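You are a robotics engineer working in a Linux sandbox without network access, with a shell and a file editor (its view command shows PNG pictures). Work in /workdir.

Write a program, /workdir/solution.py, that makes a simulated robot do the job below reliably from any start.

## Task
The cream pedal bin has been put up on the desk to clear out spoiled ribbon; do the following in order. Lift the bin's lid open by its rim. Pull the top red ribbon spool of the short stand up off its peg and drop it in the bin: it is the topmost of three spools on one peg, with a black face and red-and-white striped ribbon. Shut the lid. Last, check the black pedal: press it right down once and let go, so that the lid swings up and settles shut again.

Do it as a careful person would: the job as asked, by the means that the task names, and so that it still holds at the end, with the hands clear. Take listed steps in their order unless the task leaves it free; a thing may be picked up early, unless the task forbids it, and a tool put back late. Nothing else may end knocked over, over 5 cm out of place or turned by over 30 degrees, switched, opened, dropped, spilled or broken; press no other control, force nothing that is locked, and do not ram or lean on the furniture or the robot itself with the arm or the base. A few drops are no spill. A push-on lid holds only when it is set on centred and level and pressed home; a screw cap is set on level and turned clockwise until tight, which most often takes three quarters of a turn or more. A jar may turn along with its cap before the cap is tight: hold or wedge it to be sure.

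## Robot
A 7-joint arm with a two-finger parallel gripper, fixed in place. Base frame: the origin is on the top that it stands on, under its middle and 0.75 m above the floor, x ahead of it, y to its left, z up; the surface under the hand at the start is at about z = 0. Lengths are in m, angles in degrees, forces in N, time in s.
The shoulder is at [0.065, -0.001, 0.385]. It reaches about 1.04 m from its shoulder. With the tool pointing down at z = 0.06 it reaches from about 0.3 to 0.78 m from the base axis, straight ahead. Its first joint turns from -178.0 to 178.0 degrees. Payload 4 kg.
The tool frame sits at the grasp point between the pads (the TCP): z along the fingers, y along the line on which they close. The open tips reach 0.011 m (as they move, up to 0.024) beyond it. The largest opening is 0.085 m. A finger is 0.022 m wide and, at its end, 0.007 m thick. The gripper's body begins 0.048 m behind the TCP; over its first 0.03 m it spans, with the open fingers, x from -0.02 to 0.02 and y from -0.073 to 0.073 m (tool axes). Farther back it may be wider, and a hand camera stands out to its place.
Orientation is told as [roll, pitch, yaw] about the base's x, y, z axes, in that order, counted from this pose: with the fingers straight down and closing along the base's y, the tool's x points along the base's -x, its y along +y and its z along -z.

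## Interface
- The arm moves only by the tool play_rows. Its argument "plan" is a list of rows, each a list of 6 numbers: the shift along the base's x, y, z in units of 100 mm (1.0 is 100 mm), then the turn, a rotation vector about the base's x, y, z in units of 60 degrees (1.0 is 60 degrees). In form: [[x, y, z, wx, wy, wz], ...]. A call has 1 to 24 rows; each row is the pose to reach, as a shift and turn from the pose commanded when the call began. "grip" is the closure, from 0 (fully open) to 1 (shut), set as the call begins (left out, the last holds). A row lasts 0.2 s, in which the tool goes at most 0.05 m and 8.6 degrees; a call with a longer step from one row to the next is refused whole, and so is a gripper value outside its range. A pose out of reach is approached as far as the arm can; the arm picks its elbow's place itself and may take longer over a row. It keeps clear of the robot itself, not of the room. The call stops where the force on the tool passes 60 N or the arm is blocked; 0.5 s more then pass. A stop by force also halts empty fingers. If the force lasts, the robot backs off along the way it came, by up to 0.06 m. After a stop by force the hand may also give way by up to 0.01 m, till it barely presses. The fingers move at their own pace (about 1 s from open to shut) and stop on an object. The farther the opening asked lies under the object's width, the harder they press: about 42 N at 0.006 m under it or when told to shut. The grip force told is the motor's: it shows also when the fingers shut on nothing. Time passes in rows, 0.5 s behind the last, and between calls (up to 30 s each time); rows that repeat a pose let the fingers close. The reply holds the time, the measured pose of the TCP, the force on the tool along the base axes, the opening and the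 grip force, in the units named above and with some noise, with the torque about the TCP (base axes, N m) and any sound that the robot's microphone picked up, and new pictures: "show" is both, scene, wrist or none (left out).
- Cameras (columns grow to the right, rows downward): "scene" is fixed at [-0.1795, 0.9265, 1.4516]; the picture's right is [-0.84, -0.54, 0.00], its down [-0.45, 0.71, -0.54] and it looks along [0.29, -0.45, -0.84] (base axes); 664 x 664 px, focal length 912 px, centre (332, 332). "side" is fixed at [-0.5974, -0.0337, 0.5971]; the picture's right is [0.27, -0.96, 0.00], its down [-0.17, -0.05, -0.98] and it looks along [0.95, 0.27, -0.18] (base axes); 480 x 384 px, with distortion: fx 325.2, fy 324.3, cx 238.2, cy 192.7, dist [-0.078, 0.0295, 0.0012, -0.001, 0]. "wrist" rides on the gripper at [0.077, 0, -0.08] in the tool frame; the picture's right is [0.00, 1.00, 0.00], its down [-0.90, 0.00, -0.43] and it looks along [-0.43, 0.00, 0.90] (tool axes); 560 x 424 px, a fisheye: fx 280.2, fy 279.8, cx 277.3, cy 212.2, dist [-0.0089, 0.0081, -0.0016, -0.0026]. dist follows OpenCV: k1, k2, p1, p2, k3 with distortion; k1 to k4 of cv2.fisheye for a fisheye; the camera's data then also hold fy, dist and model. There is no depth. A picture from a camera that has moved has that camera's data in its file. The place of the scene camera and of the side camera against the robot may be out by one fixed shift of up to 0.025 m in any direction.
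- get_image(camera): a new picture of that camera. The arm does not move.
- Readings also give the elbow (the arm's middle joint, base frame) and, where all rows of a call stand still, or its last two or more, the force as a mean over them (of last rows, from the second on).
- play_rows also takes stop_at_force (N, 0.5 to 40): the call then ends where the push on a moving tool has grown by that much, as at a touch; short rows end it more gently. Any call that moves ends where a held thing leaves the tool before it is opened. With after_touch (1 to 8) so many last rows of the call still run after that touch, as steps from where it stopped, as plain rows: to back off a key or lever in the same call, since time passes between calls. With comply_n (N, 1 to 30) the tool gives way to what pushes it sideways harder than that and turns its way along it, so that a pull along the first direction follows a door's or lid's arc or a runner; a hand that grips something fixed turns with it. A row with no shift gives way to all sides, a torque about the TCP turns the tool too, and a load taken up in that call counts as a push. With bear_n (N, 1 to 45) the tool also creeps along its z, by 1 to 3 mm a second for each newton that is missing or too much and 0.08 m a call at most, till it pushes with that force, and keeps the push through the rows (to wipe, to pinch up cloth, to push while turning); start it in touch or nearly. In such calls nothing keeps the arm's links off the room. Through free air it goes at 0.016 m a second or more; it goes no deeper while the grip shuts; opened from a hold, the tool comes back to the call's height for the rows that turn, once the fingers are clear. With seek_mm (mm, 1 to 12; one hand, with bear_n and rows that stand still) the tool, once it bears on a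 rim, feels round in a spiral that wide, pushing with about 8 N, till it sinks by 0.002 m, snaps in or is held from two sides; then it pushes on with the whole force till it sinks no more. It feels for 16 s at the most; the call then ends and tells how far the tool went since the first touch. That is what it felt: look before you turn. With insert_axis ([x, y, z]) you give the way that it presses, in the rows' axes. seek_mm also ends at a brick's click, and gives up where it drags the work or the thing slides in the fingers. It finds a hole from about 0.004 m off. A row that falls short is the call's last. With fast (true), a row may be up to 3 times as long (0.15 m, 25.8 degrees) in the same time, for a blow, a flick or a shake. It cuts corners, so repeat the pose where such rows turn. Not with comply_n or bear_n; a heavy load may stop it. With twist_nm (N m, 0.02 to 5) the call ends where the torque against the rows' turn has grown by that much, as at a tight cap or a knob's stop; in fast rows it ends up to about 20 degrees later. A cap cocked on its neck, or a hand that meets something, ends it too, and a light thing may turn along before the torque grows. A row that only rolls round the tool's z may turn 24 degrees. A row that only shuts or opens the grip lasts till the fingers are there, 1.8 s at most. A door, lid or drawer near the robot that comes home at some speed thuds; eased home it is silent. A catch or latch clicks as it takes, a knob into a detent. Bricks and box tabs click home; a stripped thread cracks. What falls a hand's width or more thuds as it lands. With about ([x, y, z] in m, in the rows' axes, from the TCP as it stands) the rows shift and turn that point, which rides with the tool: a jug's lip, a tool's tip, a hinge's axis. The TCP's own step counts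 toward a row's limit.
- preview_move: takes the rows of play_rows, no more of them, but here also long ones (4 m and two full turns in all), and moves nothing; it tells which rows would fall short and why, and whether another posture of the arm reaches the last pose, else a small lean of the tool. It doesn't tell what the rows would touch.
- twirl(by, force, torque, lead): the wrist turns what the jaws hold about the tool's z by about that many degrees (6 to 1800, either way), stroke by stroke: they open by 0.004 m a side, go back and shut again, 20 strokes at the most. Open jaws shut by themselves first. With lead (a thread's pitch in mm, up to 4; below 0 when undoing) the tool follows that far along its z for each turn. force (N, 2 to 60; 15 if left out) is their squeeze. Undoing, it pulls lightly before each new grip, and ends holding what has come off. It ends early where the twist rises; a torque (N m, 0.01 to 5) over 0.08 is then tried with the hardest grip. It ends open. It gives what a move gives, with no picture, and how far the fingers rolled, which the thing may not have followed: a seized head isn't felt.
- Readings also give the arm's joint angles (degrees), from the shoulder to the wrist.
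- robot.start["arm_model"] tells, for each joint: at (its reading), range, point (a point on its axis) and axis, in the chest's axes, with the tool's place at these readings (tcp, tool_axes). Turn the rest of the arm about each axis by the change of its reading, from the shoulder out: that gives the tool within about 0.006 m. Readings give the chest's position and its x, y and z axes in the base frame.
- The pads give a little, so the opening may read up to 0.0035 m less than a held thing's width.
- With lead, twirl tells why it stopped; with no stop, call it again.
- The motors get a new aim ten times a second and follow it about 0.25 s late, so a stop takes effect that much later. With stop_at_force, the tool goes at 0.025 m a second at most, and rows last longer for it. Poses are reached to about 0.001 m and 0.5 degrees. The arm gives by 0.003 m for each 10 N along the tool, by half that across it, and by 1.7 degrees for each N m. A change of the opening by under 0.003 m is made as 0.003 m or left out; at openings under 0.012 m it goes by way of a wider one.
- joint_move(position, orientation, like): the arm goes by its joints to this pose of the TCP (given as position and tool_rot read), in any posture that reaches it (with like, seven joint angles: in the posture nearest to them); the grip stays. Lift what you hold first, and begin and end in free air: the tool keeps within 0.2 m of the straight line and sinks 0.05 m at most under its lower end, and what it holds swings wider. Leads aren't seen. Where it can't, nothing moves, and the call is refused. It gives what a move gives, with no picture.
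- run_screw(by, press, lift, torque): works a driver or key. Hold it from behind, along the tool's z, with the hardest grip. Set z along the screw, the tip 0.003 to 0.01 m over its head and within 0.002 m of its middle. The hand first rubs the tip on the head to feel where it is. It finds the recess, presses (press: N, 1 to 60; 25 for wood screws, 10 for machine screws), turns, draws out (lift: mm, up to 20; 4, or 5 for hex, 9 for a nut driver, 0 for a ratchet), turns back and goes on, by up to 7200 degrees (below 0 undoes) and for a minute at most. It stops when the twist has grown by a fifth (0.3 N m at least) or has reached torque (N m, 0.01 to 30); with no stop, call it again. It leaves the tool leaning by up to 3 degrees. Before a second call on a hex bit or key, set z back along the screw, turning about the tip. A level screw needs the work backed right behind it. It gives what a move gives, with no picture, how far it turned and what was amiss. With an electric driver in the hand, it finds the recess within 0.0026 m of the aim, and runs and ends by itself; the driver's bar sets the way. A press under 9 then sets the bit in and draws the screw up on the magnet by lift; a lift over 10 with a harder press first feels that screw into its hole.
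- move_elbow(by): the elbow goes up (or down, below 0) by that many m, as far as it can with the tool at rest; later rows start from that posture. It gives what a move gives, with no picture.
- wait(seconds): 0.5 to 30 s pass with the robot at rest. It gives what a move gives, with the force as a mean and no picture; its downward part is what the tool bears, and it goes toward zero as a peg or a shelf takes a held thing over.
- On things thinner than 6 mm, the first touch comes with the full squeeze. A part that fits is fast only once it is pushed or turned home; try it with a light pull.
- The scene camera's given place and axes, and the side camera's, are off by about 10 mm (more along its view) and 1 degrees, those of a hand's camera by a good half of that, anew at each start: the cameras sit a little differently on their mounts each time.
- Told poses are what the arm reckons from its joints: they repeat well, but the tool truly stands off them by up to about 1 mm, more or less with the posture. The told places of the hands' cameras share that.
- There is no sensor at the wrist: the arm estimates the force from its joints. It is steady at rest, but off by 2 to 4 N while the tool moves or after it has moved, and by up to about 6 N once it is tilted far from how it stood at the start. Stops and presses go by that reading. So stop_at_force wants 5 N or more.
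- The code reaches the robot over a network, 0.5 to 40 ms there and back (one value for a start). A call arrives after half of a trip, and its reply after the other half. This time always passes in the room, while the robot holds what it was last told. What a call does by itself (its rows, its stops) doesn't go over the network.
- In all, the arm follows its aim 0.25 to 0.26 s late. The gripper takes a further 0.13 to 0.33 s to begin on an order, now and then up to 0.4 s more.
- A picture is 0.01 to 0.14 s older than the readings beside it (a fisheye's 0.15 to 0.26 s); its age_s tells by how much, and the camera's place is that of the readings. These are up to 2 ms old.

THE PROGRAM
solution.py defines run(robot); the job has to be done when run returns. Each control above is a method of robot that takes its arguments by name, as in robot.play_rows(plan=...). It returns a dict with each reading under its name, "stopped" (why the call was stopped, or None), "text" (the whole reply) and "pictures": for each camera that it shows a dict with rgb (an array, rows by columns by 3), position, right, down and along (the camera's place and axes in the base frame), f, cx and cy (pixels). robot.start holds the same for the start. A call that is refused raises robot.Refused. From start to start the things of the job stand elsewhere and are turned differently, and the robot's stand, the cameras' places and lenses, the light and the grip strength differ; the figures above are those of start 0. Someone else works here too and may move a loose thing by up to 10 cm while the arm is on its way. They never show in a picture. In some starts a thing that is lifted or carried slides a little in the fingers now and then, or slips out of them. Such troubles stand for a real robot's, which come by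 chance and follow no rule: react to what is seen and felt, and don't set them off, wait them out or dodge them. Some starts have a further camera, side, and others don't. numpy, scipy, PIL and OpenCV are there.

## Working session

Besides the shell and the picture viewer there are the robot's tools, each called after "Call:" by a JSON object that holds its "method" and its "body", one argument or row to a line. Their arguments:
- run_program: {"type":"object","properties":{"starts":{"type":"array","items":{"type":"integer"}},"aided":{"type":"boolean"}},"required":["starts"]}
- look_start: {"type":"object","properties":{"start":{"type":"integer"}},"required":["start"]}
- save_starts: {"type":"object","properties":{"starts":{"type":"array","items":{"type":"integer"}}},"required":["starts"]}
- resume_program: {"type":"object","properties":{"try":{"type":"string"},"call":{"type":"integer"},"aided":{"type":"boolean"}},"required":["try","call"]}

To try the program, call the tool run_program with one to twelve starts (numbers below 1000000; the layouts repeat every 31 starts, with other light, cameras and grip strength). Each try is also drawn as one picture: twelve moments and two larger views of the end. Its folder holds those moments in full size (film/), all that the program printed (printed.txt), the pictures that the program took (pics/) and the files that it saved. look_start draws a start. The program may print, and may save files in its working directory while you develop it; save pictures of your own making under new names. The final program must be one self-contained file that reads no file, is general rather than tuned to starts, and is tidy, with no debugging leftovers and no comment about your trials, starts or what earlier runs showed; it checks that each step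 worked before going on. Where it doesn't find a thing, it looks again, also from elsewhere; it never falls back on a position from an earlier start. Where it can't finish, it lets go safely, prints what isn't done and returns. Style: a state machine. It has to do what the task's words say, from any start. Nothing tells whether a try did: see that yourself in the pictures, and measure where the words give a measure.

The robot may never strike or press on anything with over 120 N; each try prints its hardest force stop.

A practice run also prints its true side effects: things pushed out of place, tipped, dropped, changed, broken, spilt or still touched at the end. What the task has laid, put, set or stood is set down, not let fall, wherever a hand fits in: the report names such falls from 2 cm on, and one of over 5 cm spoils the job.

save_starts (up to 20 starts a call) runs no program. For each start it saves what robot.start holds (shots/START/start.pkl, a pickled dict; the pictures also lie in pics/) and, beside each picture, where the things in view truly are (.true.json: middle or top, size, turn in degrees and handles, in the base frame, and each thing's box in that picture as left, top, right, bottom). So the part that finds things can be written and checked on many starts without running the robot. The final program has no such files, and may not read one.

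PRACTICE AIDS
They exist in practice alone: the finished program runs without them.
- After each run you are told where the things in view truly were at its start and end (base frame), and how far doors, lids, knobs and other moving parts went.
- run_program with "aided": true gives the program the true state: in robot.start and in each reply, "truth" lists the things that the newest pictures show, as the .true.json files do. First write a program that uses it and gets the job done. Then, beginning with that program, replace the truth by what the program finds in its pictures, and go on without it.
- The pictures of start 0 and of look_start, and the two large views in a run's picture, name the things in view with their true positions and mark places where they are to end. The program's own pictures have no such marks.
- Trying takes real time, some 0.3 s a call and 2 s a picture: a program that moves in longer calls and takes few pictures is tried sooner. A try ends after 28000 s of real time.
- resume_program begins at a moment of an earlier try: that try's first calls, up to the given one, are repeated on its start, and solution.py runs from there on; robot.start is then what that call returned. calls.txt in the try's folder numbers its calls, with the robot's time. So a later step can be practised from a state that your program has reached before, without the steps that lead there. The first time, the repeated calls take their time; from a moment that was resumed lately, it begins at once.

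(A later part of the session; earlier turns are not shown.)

```bash
cd /workdir; cat > dev_list.py <<'E'
import json,pickle,numpy as np,sys,os
for s in sorted(int(x) for x in os.listdir('shots')):
    T={}
    for c in ['scene','wrist','side']:
        try:
            for t in json.load(open(f'shots/{s}/pics/000_{c}.true.json'))['things']: T.setdefault(t['name'],t)
        except FileNotFoundError: pass
    d=pickle.load(open(f'shots/{s}/start.pkl','rb'))
    b=T['pedal bin'];p=T.get('pedal');sp=T.get('ribbon spool',{})
    h=np.array(T['pedal bin lid']['handles'][0])[:2]-b['centre'][:2]
    fa=np.degrees(np.arctan2(h[1],h[0])); ba=np.degrees(np.arctan2(b['centre'][1],b['centre'][0]))
    print(s,'bin',b['centre'][:2],'r %.2f'%np.hypot(*b['centre'][:2]),'az %.0f front %.0f rel %.0f'%(ba,fa,(fa-ba+180)%360-180),'ped r %.2f'%(np.hypot(*p['centre'][:2]) if p else 0),'spool',sp.get('centre'),sp.get('yaw'),'q1',d['joint angles'][0],'side' in d['pictures'],b['size'][2])
E
python3 dev_list.py
```

```text
0 bin [0.203, 0.582] r 0.62 az 71 front -136 rel 153 ped r 0.49 spool [0.57, -0.07, 0.071] -135.0 q1 76.9 True 0.345
1 bin [0.256, 0.648] r 0.70 az 68 front 139 rel 70 ped r 0.76 spool [0.606, -0.034, 0.071] -135.0 q1 119.9 True 0.345
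2 bin [0.192, 0.575] r 0.61 az 72 front 44 rel -27 ped r 0.74 spool [0.606, -0.034, 0.071] -135.0 q1 -112.2 True 0.345
3 bin [0.244, 0.59] r 0.64 az 68 front -135 rel 158 ped r 0.50 spool [0.606, -0.034, 0.071] -135.0 q1 -112.6 True 0.345
4 bin [0.477, 0.311] r 0.57 az 33 front -164 rel 163 ped r 0.43 spool [0.354, -0.403, 0.071] -180.0 q1 65.4 True 0.345
5 bin [0.483, 0.303] r 0.57 az 32 front -87 rel -120 ped r 0.51 spool [0.354, -0.403, 0.071] -180.0 q1 -12.9 True 0.345
6 bin [0.248, 0.614] r 0.66 az 68 front 122 rel 54 ped r 0.76 spool [0.606, -0.034, 0.071] -135.0 q1 76.3 True 0.345
7 bin [0.217, 0.595] r 0.63 az 70 front 140 rel 70 ped r 0.70 spool [0.606, -0.034, 0.071] -135.0 q1 -107.3 True 0.345
8 bin [0.228, 0.607] r 0.65 az 69 front 131 rel 61 ped r 0.73 spool [0.606, -0.034, 0.071] -135.0 q1 -107.7 True 0.345
9 bin [0.511, 0.313] r 0.60 az 31 front -175 rel 153 ped r 0.47 spool [0.354, -0.403, 0.071] -180.0 q1 65.5 True 0.345
10 bin [0.225, 0.649] r 0.69 az 71 front -145 rel 144 ped r 0.57 spool [0.535, -0.034, 0.071] -135.0 q1 120.3 True 0.345
11 bin [0.203, 0.564] r 0.60 az 70 front 35 rel -35 ped r 0.73 spool [0.606, -0.034, 0.071] -135.0 q1 -113.6 True 0.345
12 bin [0.157, 0.516] r 0.54 az 73 front 56 rel -17 ped r 0.68 spool [0.57, -0.07, 0.071] -135.0 q1 -109.7 True 0.345
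13 bin [0.228, 0.568] r 0.61 az 68 front 44 rel -24 ped r 0.75 spool [0.606, -0.034, 0.071] -135.0 q1 -114.2 True 0.345
14 bin [0.269, 0.65] r 0.70 az 68 front 127 rel 60 ped r 0.79 spool [0.606, -0.034, 0.071] -135.0 q1 -108.9 True 0.345
15 bin [0.541, 0.249] r 0.60 az 25 front 169 rel 144 ped r 0.48 spool [0.404, -0.453, 0.071] -180.0 q1 -14.5 True 0.345
16 bin [0.31, 0.668] r 0.74 az 65 front 124 rel 59 ped r 0.82 spool [0.606, -0.034, 0.071] -135.0 q1 -112.0 True 0.345
17 bin [0.201, 0.638] r 0.67 az 73 front -37 rel -109 ped r 0.64 spool [0.535, -0.034, 0.071] -135.0 q1 -112.2 True 0.345
18 bin [0.211, 0.584] r 0.62 az 70 front 137 rel 67 ped r 0.69 spool [0.606, -0.034, 0.071] -135.0 q1 -107.2 True 0.345
19 bin [0.234, 0.583] r 0.63 az 68 front -142 rel 150 ped r 0.50 spool [0.606, -0.034, 0.071] -135.0 q1 117.6 True 0.345
20 bin [0.475, 0.295] r 0.56 az 32 front -82 rel -113 ped r 0.52 spool [0.354, -0.403, 0.071] -180.0 q1 -14.3 True 0.345
21 bin [0.227, 0.617] r 0.66 az 70 front 133 rel 63 ped r 0.74 spool [0.57, -0.07, 0.071] -135.0 q1 -106.3 True 0.345
22 bin [0.244, 0.63] r 0.68 az 69 front 138 rel 69 ped r 0.74 spool [0.606, -0.034, 0.071] -135.0 q1 -107.8 True 0.345
23 bin [0.471, 0.312] r 0.56 az 34 front -85 rel -118 ped r 0.51 spool [0.354, -0.403, 0.071] -180.0 q1 13.3 True 0.345
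24 bin [0.219, 0.684] r 0.72 az 72 front -47 rel -119 ped r 0.66 spool [0.535, -0.034, 0.071] -135.0 q1 -117.3 True 0.345
25 bin [0.214, 0.571] r 0.61 az 69 front -54 rel -123 ped r 0.54 spool [0.57, -0.07, 0.071] -135.0 q1 70.4 True 0.345
26 bin [0.217, 0.609] r 0.65 az 70 front 134 rel 64 ped r 0.72 spool [0.57, -0.07, 0.071] -135.0 q1 -106.7 True 0.345
27 bin [0.227, 0.569] r 0.61 az 68 front 43 rel -26 ped r 0.75 spool [0.606, -0.034, 0.071] -135.0 q1 -114.2 True 0.345
28 bin [0.236, 0.602] r 0.65 az 69 front 29 rel -39 ped r 0.77 spool [0.606, -0.034, 0.071] -135.0 q1 -114.2 True 0.345
29 bin [0.165, 0.577] r 0.60 az 74 front -136 rel 149 ped r 0.48 spool [0.535, -0.034, 0.071] -135.0 q1 -104.9 True 0.345
30 bin [0.313, 0.636] r 0.71 az 64 front 134 rel 70 ped r 0.77 spool [0.606, -0.035, 0.071] -135.0 q1 74.5 True 0.345
31 bin [0.203, 0.582] r 0.62 az 71 front -136 rel 153 ped r 0.49 spool [0.57, -0.07, 0.071] -135.0 q1 -108.4 True 0.345
32 bin [0.256, 0.648] r 0.70 az 68 front 139 rel 70 ped r 0.76 spool [0.606, -0.034, 0.071] -135.0 q1 119.9 True 0.345
33 bin [0.192, 0.575] r 0.61 az 72 front 44 rel -27 ped r 0.74 spool [0.606, -0.034, 0.071] -135.0 q1 -112.2 True 0.345
35 bin [0.477, 0.311] r 0.57 az 33 front -164 rel 163 ped r 0.43 spool [0.354, -0.403, 0.071] -180.0 q1 -7.3 True 0.345
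36 bin [0.483, 0.303] r 0.57 az 32 front -87 rel -120 ped r 0.51 spool [0.354, -0.403, 0.071] -180.0 q1 -12.9 True 0.345
```

```bash
cd /workdir; cat > dev_crop.py <<'E'
import pickle,numpy as np,cv2,sys,json
name=sys.argv[1]; out=sys.argv[2]; half=float(sys.argv[3]); cols=int(sys.argv[4]); sz=int(sys.argv[5])
ims=[]
for a in sys.argv[6:]:
    s,cam=a.split(':')
    d=pickle.load(open(f'shots/{s}/start.pkl','rb'))
    T={t['name']:t for t in json.load(open(f'shots/{s}/pics/000_{cam}.true.json'))['things']}
    if name not in T: continue
    b=T[name]['box']; p=d['pictures'][cam]
    dist=np.linalg.norm(np.array(T[name]['centre'])-p['position'])
    h=half*p['f']/dist
    cx,cy=(b[0]+b[2])/2,(b[1]+b[3])/2
    k=sz/(2*h)
    M=np.array([[k,0,sz/2-k*cx],[0,k,sz/2-k*cy]])
    im=cv2.warpAffine(p['rgb'][:,:,::-1],M,(sz,sz),flags=cv2.INTER_CUBIC)
    cv2.putText(im,a,(5,25),0,0.7,(0,255,0),2)
    ims.append(im)
while len(ims)%cols: ims.append(ims[0]*0)
cv2.imwrite(out,np.vstack([np.hstack(ims[i:i+cols]) for i in range(0,len(ims),cols)]))
E
python3 dev_crop.py "ribbon spool" dev/c1.png 0.2 4 450 1:scene 2:scene 4:scene 5:scene 6:scene 17:scene 7:side 13:side 0:wrist 4:wrist 3:wrist 10:wrist;  python3 dev_crop.py "pedal bin" dev/c2.png 0.28 4 450 1:scene 2:scene 4:scene 5:scene 11:scene 17:scene 2:side 11:side 0:side 12:side 13:scene 4:wrist
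```

```text
(no output)
```

View /workdir/dev/c1.png

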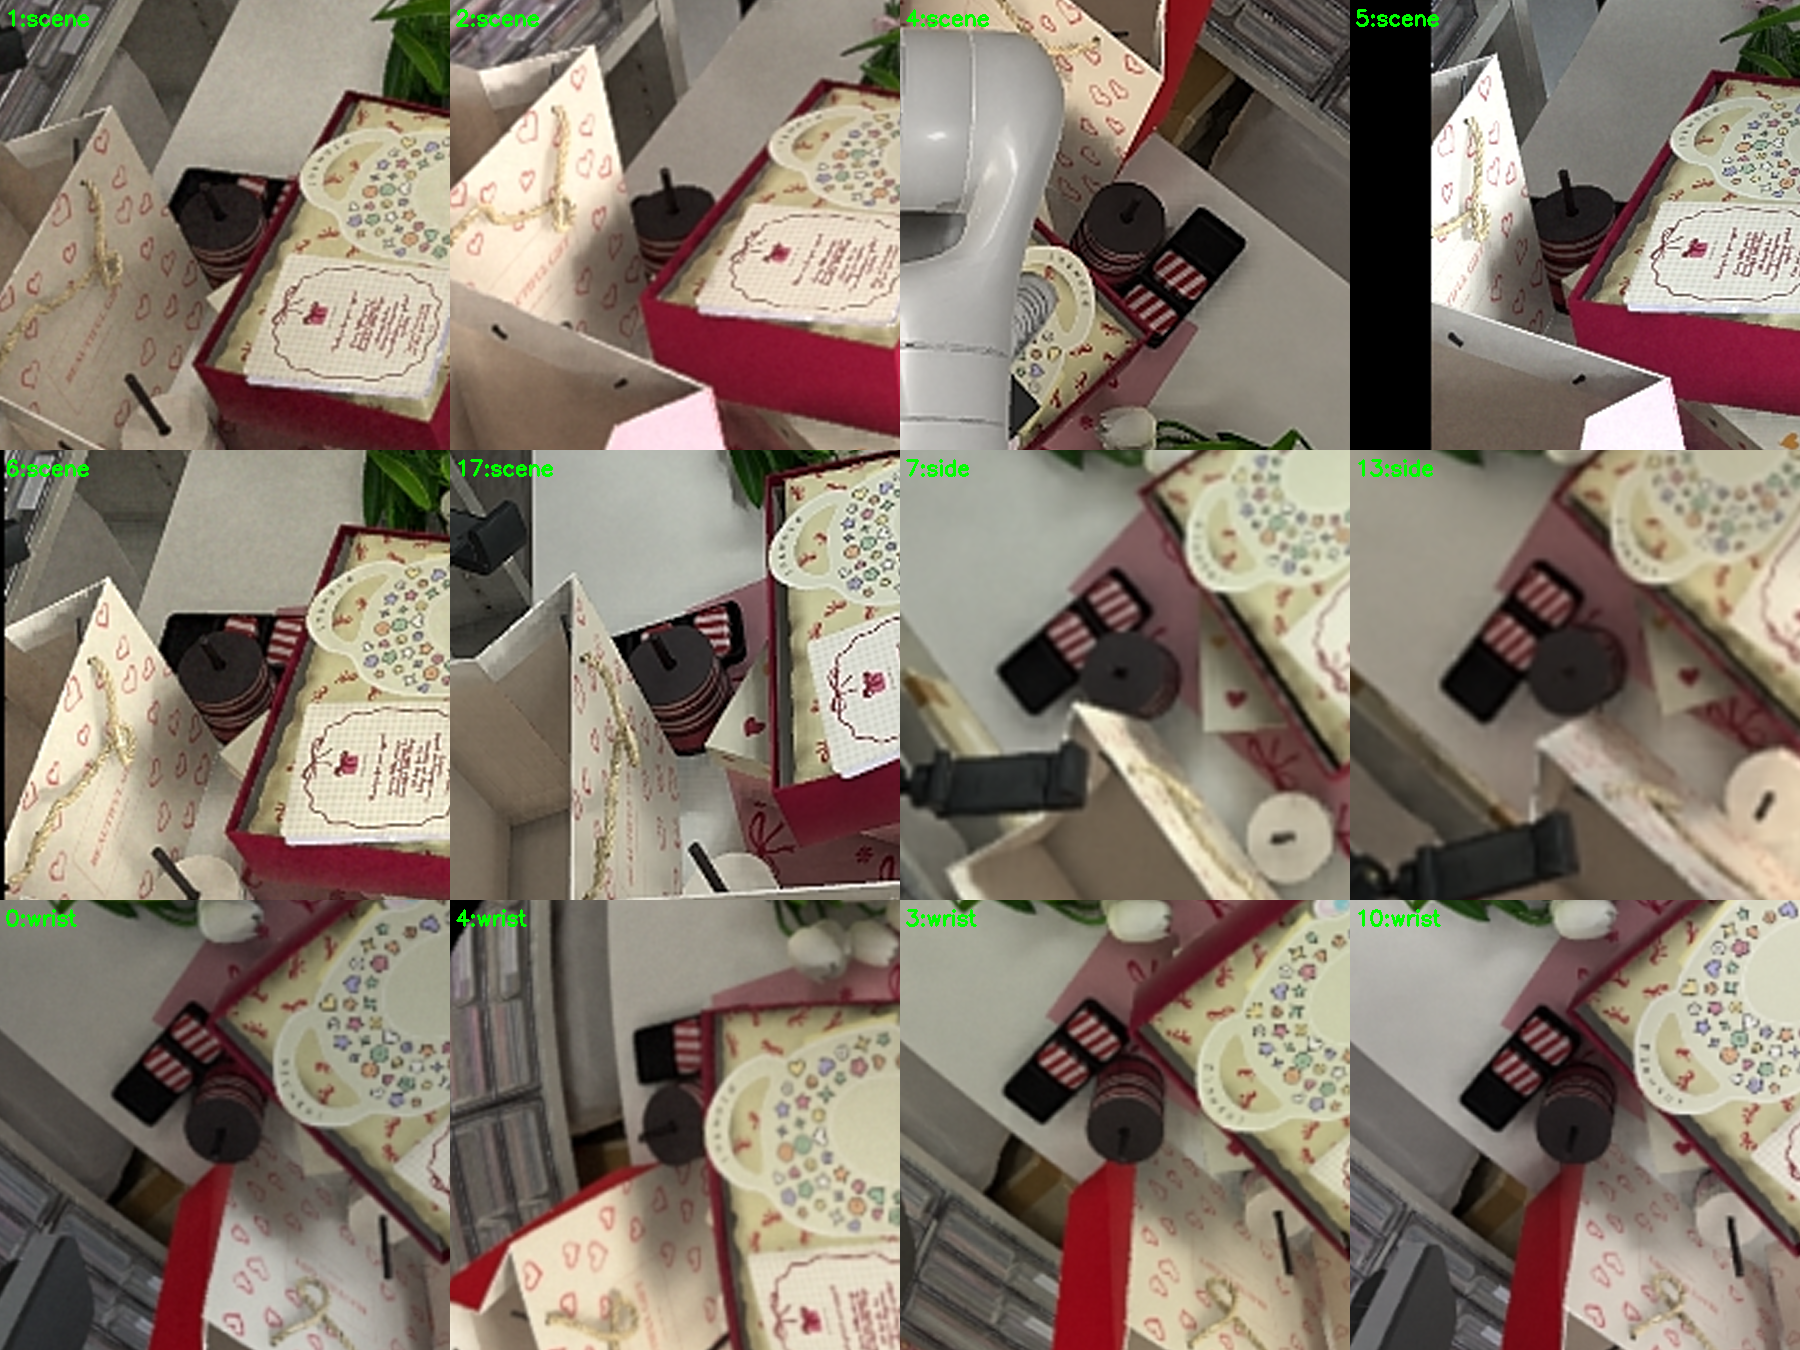

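View /workdir/dev/c2.png

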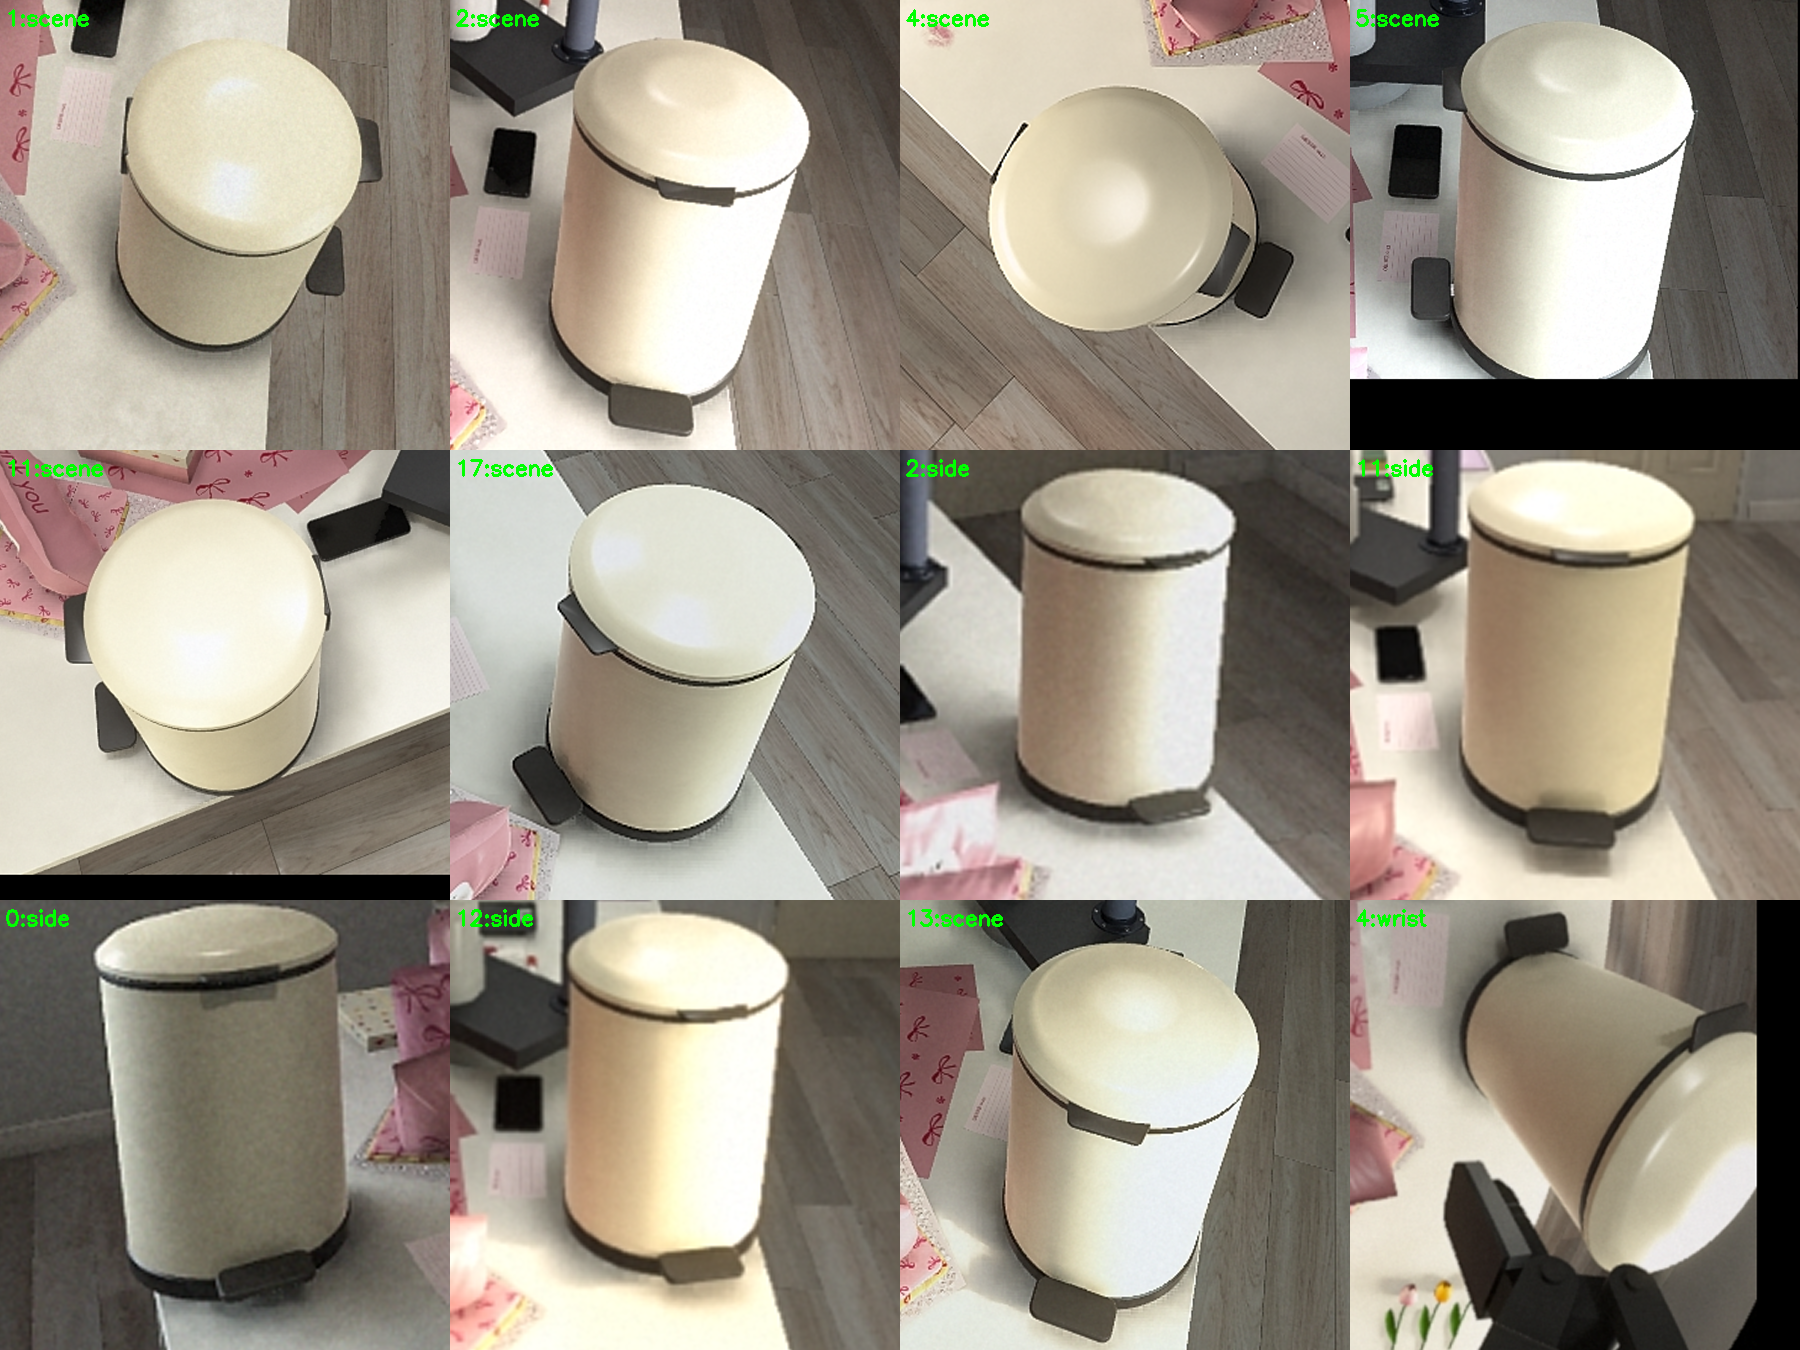

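```bash
cd /workdir; mkdir -p src; cat > src/xbase.py <<'E'
import pickle, time
import numpy as np, cv2
from scipy.spatial.transform import Rotation as Rot
DOWN=np.diag([-1.,1,-1])
def rpy2R(a): return Rot.from_euler('xyz',a,degrees=True).as_matrix()@DOWN
def R2rpy(R): return Rot.from_matrix(R@DOWN).as_euler('xyz',degrees=True)
def rot(axis,deg): 
    a=np.asarray(axis,float); return Rot.from_rotvec(a/np.linalg.norm(a)*np.radians(deg)).as_matrix()
Z=np.array([0,0,1.])
class X:
    def __init__(s,robot):
        s.r=robot; s.last=robot.start; s.log=[('start',None,robot.start)]
        s.truth={}
        s.upd(robot.start)
    def upd(s,d):
        t=d.get('truth')
        if t:
            if isinstance(t,dict):
                L=t.get('things') or [x for v in t.values() if isinstance(v,(list,dict)) for x in (v['things'] if isinstance(v,dict) else v)]
            else: L=t
            for x in L: s.truth[x['name']]=x
    def call(s,name,**k):
        d=getattr(s.r,name)(**k)
        if 'position' in d: s.last=d
        s.log.append((name,k,d)); s.upd(d)
        return d
    def pose(s): return np.array(s.last['position']),rpy2R(s.last['tool_rot'])
    def say(s,tag=''):
        d=s.last
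        print(tag,'t',d['time'],'p',d['position'],'r',d['tool_rot'],'F',d['ft_force'],'M',d['moment'],'gap',d['finger_gap'],d['grasp_force'],'q',d['joint angles'],'stop',d['stopped'])
    def rows(s,poses):
        p0,R0=s.pose()
        return [list(map(float,np.r_[(p-p0)/0.1,Rot.from_matrix(R@R0.T).as_rotvec(degrees=True)/60])) for p,R in poses]
    def line(s,p,R,step=0.04,turn=7.5,**k):
        p0,R0=s.pose(); p=np.array(p,float)
        w=Rot.from_matrix(R@R0.T).as_rotvec()
        n=max(1,int(np.ceil(max(np.linalg.norm(p-p0)/step,np.degrees(np.linalg.norm(w))/turn))))
        P=[(p0+(p-p0)*i/n,Rot.from_rotvec(w*i/n).as_matrix()@R0) for i in range(1,n+1)]
        for i in range(0,n,20):
            d=s.call('play_rows',plan=s.rows(P[i:i+20]),**k)
            if d['stopped']: break
        return d
    def pic(s,c='wrist'): return s.call('get_image',camera=c)
    def save(s): pickle.dump(s.log,open('log.pkl','wb'))
E
cat > src/x1.py <<'E'
def run(robot):
    x=X(robot)
    try:
        print(type(robot.start['truth']), str(robot.start['truth'])[:300])
        sp=np.array(x.truth['ribbon spool']['centre']); D=rot(Z,x.truth['ribbon spool']['yaw']+180)
        b=np.array(x.truth['pedal bin']['centre'])
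        def at(dx,dy,z,yaw=0,pitch=0,roll=0):
            R=D@rpy2R([roll,pitch,yaw]); p=np.r_[sp[:2],0]+D@[dx,dy,z]
            x.line(p,R); x.say(); x.call('wait',seconds=0.5); d=x.pic()
            return d
        d=at(-0.08,0.12,0.49,-45); print(d['text']); print(d.keys())
        at(-0.08,0.04,0.49,-45)
        at(-0.02,0.04,0.49,0)
        at(-0.10,0.0,0.36,0)
        at(-0.10,0.04,0.36,0)
        at(-0.08,0.02,0.30,0,-15)
        at(-0.12,0.0,0.24,0,-20)
        at(-0.12,-0.04,0.24,0,-20)
        at(-0.14,-0.03,0.17,0,-25)
        at(-0.14,-0.0,0.17,0,-25)
        at(-0.12,0.0,0.30,0,-10)
        at(-0.05,0.15,0.49,-60)
        at(0.05,0.2,0.49,-30)
        at(0.12,0.2,0.49,0)
        at(0.15,0.3,0.49,0)
        at(0.15,0.38,0.49,0)
        at(0.15,0.45,0.49,30)
        at(0.15,0.52,0.52,30)
        x.pic('scene'); x.pic('side')
        d=x.call('preview_move',plan=[[0,0,0.4,0,0,0],[5,0,0,0,0,0]]); print(d)
    finally: x.save()
E
cat src/xbase.py src/x1.py > solution.py
```

```text
(no output)
```

Call:
{"method": "run_program", "body": {
  "starts": [0],
  "aided": true
}}

```text
start 0: the program ran to its end; ended at 40 s after 57 calls; force stops 0; side effects: none; picture: runs/003_start0/film.png
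truly, at the start (base frame, m): pedal bin lid middle [0.202, 0.581, 0.363], turned to -0.0 degrees (shut 0.0, open 94.0); ribbon spool middle [0.57, -0.07, 0.071], turned -135.0 degrees; pedal bin middle [0.203, 0.582, 0.173], turned -46.0 degrees; pedal middle [0.095, 0.478, 0.039], turned to -0.0 degrees (shut 0.0, open 6.0); cradle jaw middle [0.654, -0.02, 0.397], slid to -0.0 (shut 0.0, open 0.022); bow sticker middle [0.347, 0.078, 0.176], turned -135.0 degrees; yellow backing card middle [0.42, 0.062, 0.176], turned -135.0 degrees; sticker pouch middle [0.44, 0.073, 0.176], turned -135.0 degrees; phone cradle middle [0.663, -0.084, 0.395], turned to 17.0 degrees (shut -90.0, open 90.0); thank-you card middle [0.532, 0.154, 0.177], turned -135.0 degrees; care card middle [0.528, 0.16, 0.176], turned -135.0 degrees; gift note card middle [0.535, 0.16, 0.176], turned -135.0 degrees; tissue-wrapped parcel middle [0.478, 0.107, 0.134], turned -140.0 degrees; red gift box middle [0.481, 0.103, 0.131], turned -140.0 degrees; phone holder boom middle [0.48, -0.352, 0.399], turned to 0.0 degrees (shut 0.0, open 75.0); rope handle middle [0.689, 0.037, 0.222], turned to -0.0 degrees (shut 0.0, open 178.0)
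truly, at the end (base frame, m): pedal bin lid middle [0.202, 0.581, 0.363], turned to -0.0 degrees (shut 0.0, open 94.0); ribbon spool middle [0.57, -0.07, 0.071], turned -135.0 degrees; pedal bin middle [0.203, 0.582, 0.173], turned -46.0 degrees; pedal middle [0.095, 0.478, 0.039], turned to -0.0 degrees (shut 0.0, open 6.0)
truly, parts that move: pedal bin lid turns from 0 (shut) to 94 (open) degrees: -0 at the start, -0 to -0 on the way, -0 at the end; pedal turns from 0 (shut) to 6 (open) degrees: -0 at the start, -0 to -0 on the way, -0 at the end; cradle jaw slides from 0 (shut) to 22 (open) mm: -0 at the start, -0 to -0 on the way, -0 at the end; phone cradle turns from -90 (shut) to 90 (open) degrees: 17 at the start, 17 to 17 on the way, 17 at the end; phone holder boom turns from 0 (shut) to 75 (open) degrees: 0 at the start, 0 to 0 on the way, 0 at the end; rope handle turns from 0 (shut) to 178 (open) degrees: -0 at the start, -0 to -0 on the way, -0 at the end; ribbon handle turns from 0 (shut) to 178 (open) degrees: -0 at the start, -0 to -0 on the way, -0 at the end
51 0.0 q [-7.9, 44.8, 47.7, 114.0, -70.3, 62.4, -36.6] stop None
 t 22.5 p [0.4849, -0.1549, 0.3004] r [-0.4, -10.1, 45.2] F [0.9, -0.9, -0.3] M [0.13, 0.01, 0.06] gap 0.0851 0.1 q [14.9, 33.9, 64.3, 100.6, -43.6, 69.5, -71.6] stop None
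 t 26.0 p [0.4284, 0.0006, 0.4899] r [-0.2, 0.0, -15.3] F [1.0, 0.0, 1.1] M [-0.02, 0.0, 0.08] gap 0.0851 0.1 q [59.3, 33.9, 105.9, 84.7, -33.2, 103.2, -154.2] stop None
 t 28.5 p [0.4643, 0.1065, 0.49] r [-0.1, 0.1, 15.1] F [0.6, 0.0, 1.0] M [-0.13, 0.02, -0.11] gap 0.0851 0.0 q [64.0, 34.6, 94.4, 76.0, -35.6, 104.0, -143.3] stop None
 t 31.0 p [0.5139, 0.1566, 0.49] r [0.0, 0.3, 45.1] F [-0.3, 0.4, -0.3] M [-0.15, -0.07, 0.0] gap 0.0851 0.0 q [55.3, 36.8, 79.7, 62.8, -37.5, 106.0, -124.8] stop None
 t 33.1 p [0.4637, 0.2484, 0.4902] r [-0.1, 0.1, 45.0] F [1.8, 0.1, 0.8] M [0.02, 0.12, -0.12] gap 0.0851 0.2 q [69.6, 37.3, 83.2, 64.4, -38.6, 106.2, -135.7] stop None
 t 35.0 p [0.407, 0.3046, 0.4902] r [-0.1, -0.2, 44.9] F [0.2, 0.7, 1.5] M [-0.17, -0.08, -0.23] gap 0.0851 0.0 q [82.0, 36.5, 85.8, 67.5, -38.0, 105.3, -144.1] stop None
 t 37.6 p [0.3572, 0.3549, 0.4902] r [-0.3, 0.0, 75.3] F [0.2, -0.3, 0.4] M [-0.04, -0.15, 0.03] gap 0.0851 0.1 q [89.8, 34.1, 80.3, 67.2, -34.5, 103.3, -125.4] stop None
 t 39.5 p [0.3084, 0.4038, 0.52] r [-0.4, 0.0, 75.1] F [0.7, -1.1, 0.6] M [0.1, 0.02, -0.08] gap 0.0851 0.0 q [93.7, 35.1, 79.5, 58.1, -36.7, 109.8, -135.8] stop None
{'stopped': None, 'text': 'would fall short: row 2 (row 2: joint 6 at its end (1 is at the shoulder); short by 0.385 m and 0.0 degrees; no clear posture reaches the last pose from here)', 'would fall short': 'row 2 (row 2: joint 6 at its end (1 is at the shoulder); short by 0.385 m and 0.0 degrees; no clear posture reaches the last pose from here)', 'truth': [{'name': 'pedal bin lid', 'centre': [0.202, 0.581, 0.363], 'handles': [[0.104, 0.487, 0.351]], 'moves': 'turns', 'axis': [-0.69, 0.72, 0.0], 'pivot': [0.293, 0.669, 0.349], 'now': -0.0, 'shut_open': [0.0, 94.0]}, {'name': 'ribbon spool', 'centre': [0.57,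 -0.07, 0.071], 'size': [0.068, 0.068, 0.025], 'yaw': -135.0, 'tilt': 0, 'foot_top_z': [0.059, 0.084]}, {'name': 'pedal bin', 'centre': [0.203, 0.582, 0.173], 'size': [0.25, 0.25, 0.345], 'yaw': -46.0, 'tilt': 0, 'foot_top_z': [0.0, 0.345]}, {'name': 'pedal', 'centre': [0.095, 0.478, 0.039], 'handles': [[0.093, 0.476, 0.044]], 'moves': 'turns', 'axis': [0.69, -0.72, 0.0], 'pivot': [0.271, 0.648, 0.036], 'now': -0.0, 'shut_open': [0.0, 6.0]}], 'pictures': {}}
```

```bash
cd /workdir; ls runs/003_start0 runs/003_start0/pics | head -80; head -c 2500 runs/003_start0/printed.txt; cat > dev_log.py <<'E'
import pickle,numpy as np,cv2,sys
def load(run): return pickle.load(open(f'runs/{run}/log.pkl','rb'))
def pics(log,cam='wrist'): return [(i,d['pictures'][cam],d) for i,(n,k,d) in enumerate(log) if cam in d.get('pictures',{})]
def sheet(ims,cols,out,scale=1,labels=None):
    ims=[cv2.resize(np.ascontiguousarray(i[:,:,::-1]),None,fx=scale,fy=scale,interpolation=cv2.INTER_CUBIC if scale>1 else cv2.INTER_AREA) for i in ims]
    for n,i in enumerate(ims): cv2.putText(i,str(labels[n] if labels else n),(5,22),0,0.7,(0,255,0),2)
    while len(ims)%cols: ims.append(ims[0]*0)
    cv2.imwrite(out,np.vstack([np.hstack(ims[i:i+cols]) for i in range(0,len(ims),cols)]))
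if __name__=='__main__':
    P=pics(load(sys.argv[1]),sys.argv[2]); sel=[int(a) for a in sys.argv[5:]] or range(len(P))
    sheet([P[i][1]['rgb'] for i in sel],int(sys.argv[3]),'dev/s.png',float(sys.argv[4]),list(sel))
E
python3 dev_log.py 003_start0 wrist 3 1 2 3 4 5 6 7 8 9 10 14 16 18
```

```text
runs/003_start0:
calls.txt
film
film.png
log.pkl
pics
printed.txt
solution.py

runs/003_start0/pics:
000_scene.json
000_scene.png
000_side.json
000_side.png
000_wrist.json
000_wrist.png
003_wrist.json
003_wrist.png
006_wrist.json
006_wrist.png
010_wrist.json
010_wrist.png
013_wrist.json
013_wrist.png
017_wrist.json
017_wrist.png
020_wrist.json
020_wrist.png
023_wrist.json
023_wrist.png
027_wrist.json
027_wrist.png
030_wrist.json
030_wrist.png
033_wrist.json
033_wrist.png
037_wrist.json
037_wrist.png
040_wrist.json
040_wrist.png
044_wrist.json
044_wrist.png
047_wrist.json
047_wrist.png
051_wrist.json
051_wrist.png
054_wrist.json
054_wrist.png
057_wrist.json
057_wrist.png
061_wrist.json
061_wrist.png
062_scene.json
062_scene.png
063_side.json
063_side.png
<class 'list'> [{'name': 'pedal bin lid', 'centre': [0.202, 0.581, 0.363], 'handles': [[0.104, 0.487, 0.351]], 'moves': 'turns', 'axis': [-0.69, 0.72, 0.0], 'pivot': [0.293, 0.669, 0.349], 'now': -0.0, 'shut_open': [0.0, 94.0]}, {'name': 'ribbon spool', 'centre': [0.57, -0.07, 0.071], 'size': [0.068, 0.068, 0.025]
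 t 1.1 p [0.4283, -0.0414, 0.4902] r [0.3, 0.0, -0.2] F [0.8, 0.1, 1.3] M [-0.14, 0.02, -0.06] gap 0.0851 0.0 q [53.7, 28.7, 99.4, 84.3, -28.9, 99.7, -138.3] stop None
taken
dict_keys(['stopped', 'text', 'taken', 'truth', 'pictures'])
 t 3.4 p [0.4855, -0.0983, 0.4892] r [0.0, 0.3, -0.1] F [-0.3, 0.0, 0.7] M [-0.05, 0.05, -0.07] gap 0.0851 0.1 q [32.1, 33.4, 86.7, 72.3, -34.2, 103.1, -134.7] stop None
 t 6.3 p [0.5276, -0.0566, 0.4908] r [0.1, 0.2, 45.3] F [1.5, -0.5, 0.7] M [0.15, 0.09, 0.01] gap 0.0851 0.1 q [29.1, 32.1, 71.4, 64.8, -30.8, 102.1, -102.6] stop None
 t 8.8 p [0.4991, -0.141, 0.3601] r [0.0, -0.3, 45.1] F [1.5, 0.0, -0.1] M [-0.03, 0.16, -0.11] gap 0.0851 0.0 q [23.0, 35.1, 69.8, 87.9, -33.4, 80.4, -85.9] stop None
 t 10.5 p [0.4707, -0.1124, 0.3593] r [-0.2, -0.2, 45.0] F [1.5, -0.2, 1.4] M [-0.04, 0.14, -0.13] gap 0.0851 0.1 q [31.1, 31.0, 72.9, 94.9, -30.6, 76.8, -88.3] stop None
 t 12.6 p [0.4991, -0.1127, 0.2995] r [0.0, -15.0, 44.8] F [1.7, -0.3, 1.3] M [-0.09, 0.13, 0.21] gap 0.0851 0.1 q [18.0, 32.4, 63.4, 103.5, -47.9, 68.3, -72.4] stop None
 t 14.7 p [0.4849, -0.1555, 0.2402] r [0.4, -20.2, 45.0] F [1.3, 0.5, -0.4] M [-0.15, 0.2, 0.2] gap 0.0851 0.0 q [3.0, 37.5, 55.5, 108.4, -57.8, 65.4, -54.5] stop None
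 t 16.6 p [0.5134, -0.1832, 0.2394] r [0.0, -19.8, 45.3] F [1.5, 0.4, 0.4] M [-0.1, 0.26, 0.24] gap 0.0851 0.0 q [-0.5, 41.2, 54.1, 101.0, -58.1, 68.2, -56.6] stop None
 t 18.5 p [0.4923, -0.1904, 0.1701] r [0.2, -25.1, 44.8] F [2.3, 1.9, 0.8] M [-0.34, 0.16, 0.0] gap 0.0851 0.1 q [-9.4, 47.2, 47.7, 107.9, -69.3, 65.0, -40.1] stop None
 t 20.2 p [0.4707, -0.169, 0.1697] r [0.1, -25.1, 44.7] F [1.0, -0.7, 1.2] M [-0.05, 0.06, 0.3] gap 0.0851 0.0 q [-7.9, 44.8, 47.7, 114.0, -70.3, 62.4, -36.6] stop None
 t 22.5 p [0.4849, -0.1549, 0.3004] r [-0.4, -10.1, 45.2] F [0.9, -0.9, -0.3] M [0.13, 0.01, 0.06] gap 0.0851 0.1 q [14.9, 33.9, 64.3, 100.6, -43.6, 69.5, -71.6] stop None
 t 26.0 p [0.4284, 0.0006, 0.4899] r [-0.2, 0.0, -15.3] F [1.0, 0.0, 1.1] M [-0.02, 0.0, 0.08] gap 0.0851 0.1 q [59.3, 33.9, 105.9, 84.7, -33.2, 103.2, -154.2] stop None
 t 28.5 p [0.4643, 0.1065, 0.49] r [-0.1, 0.1, 15.1] F [0.6, 0.0, 1.0] M [-0.13, 0.0
```

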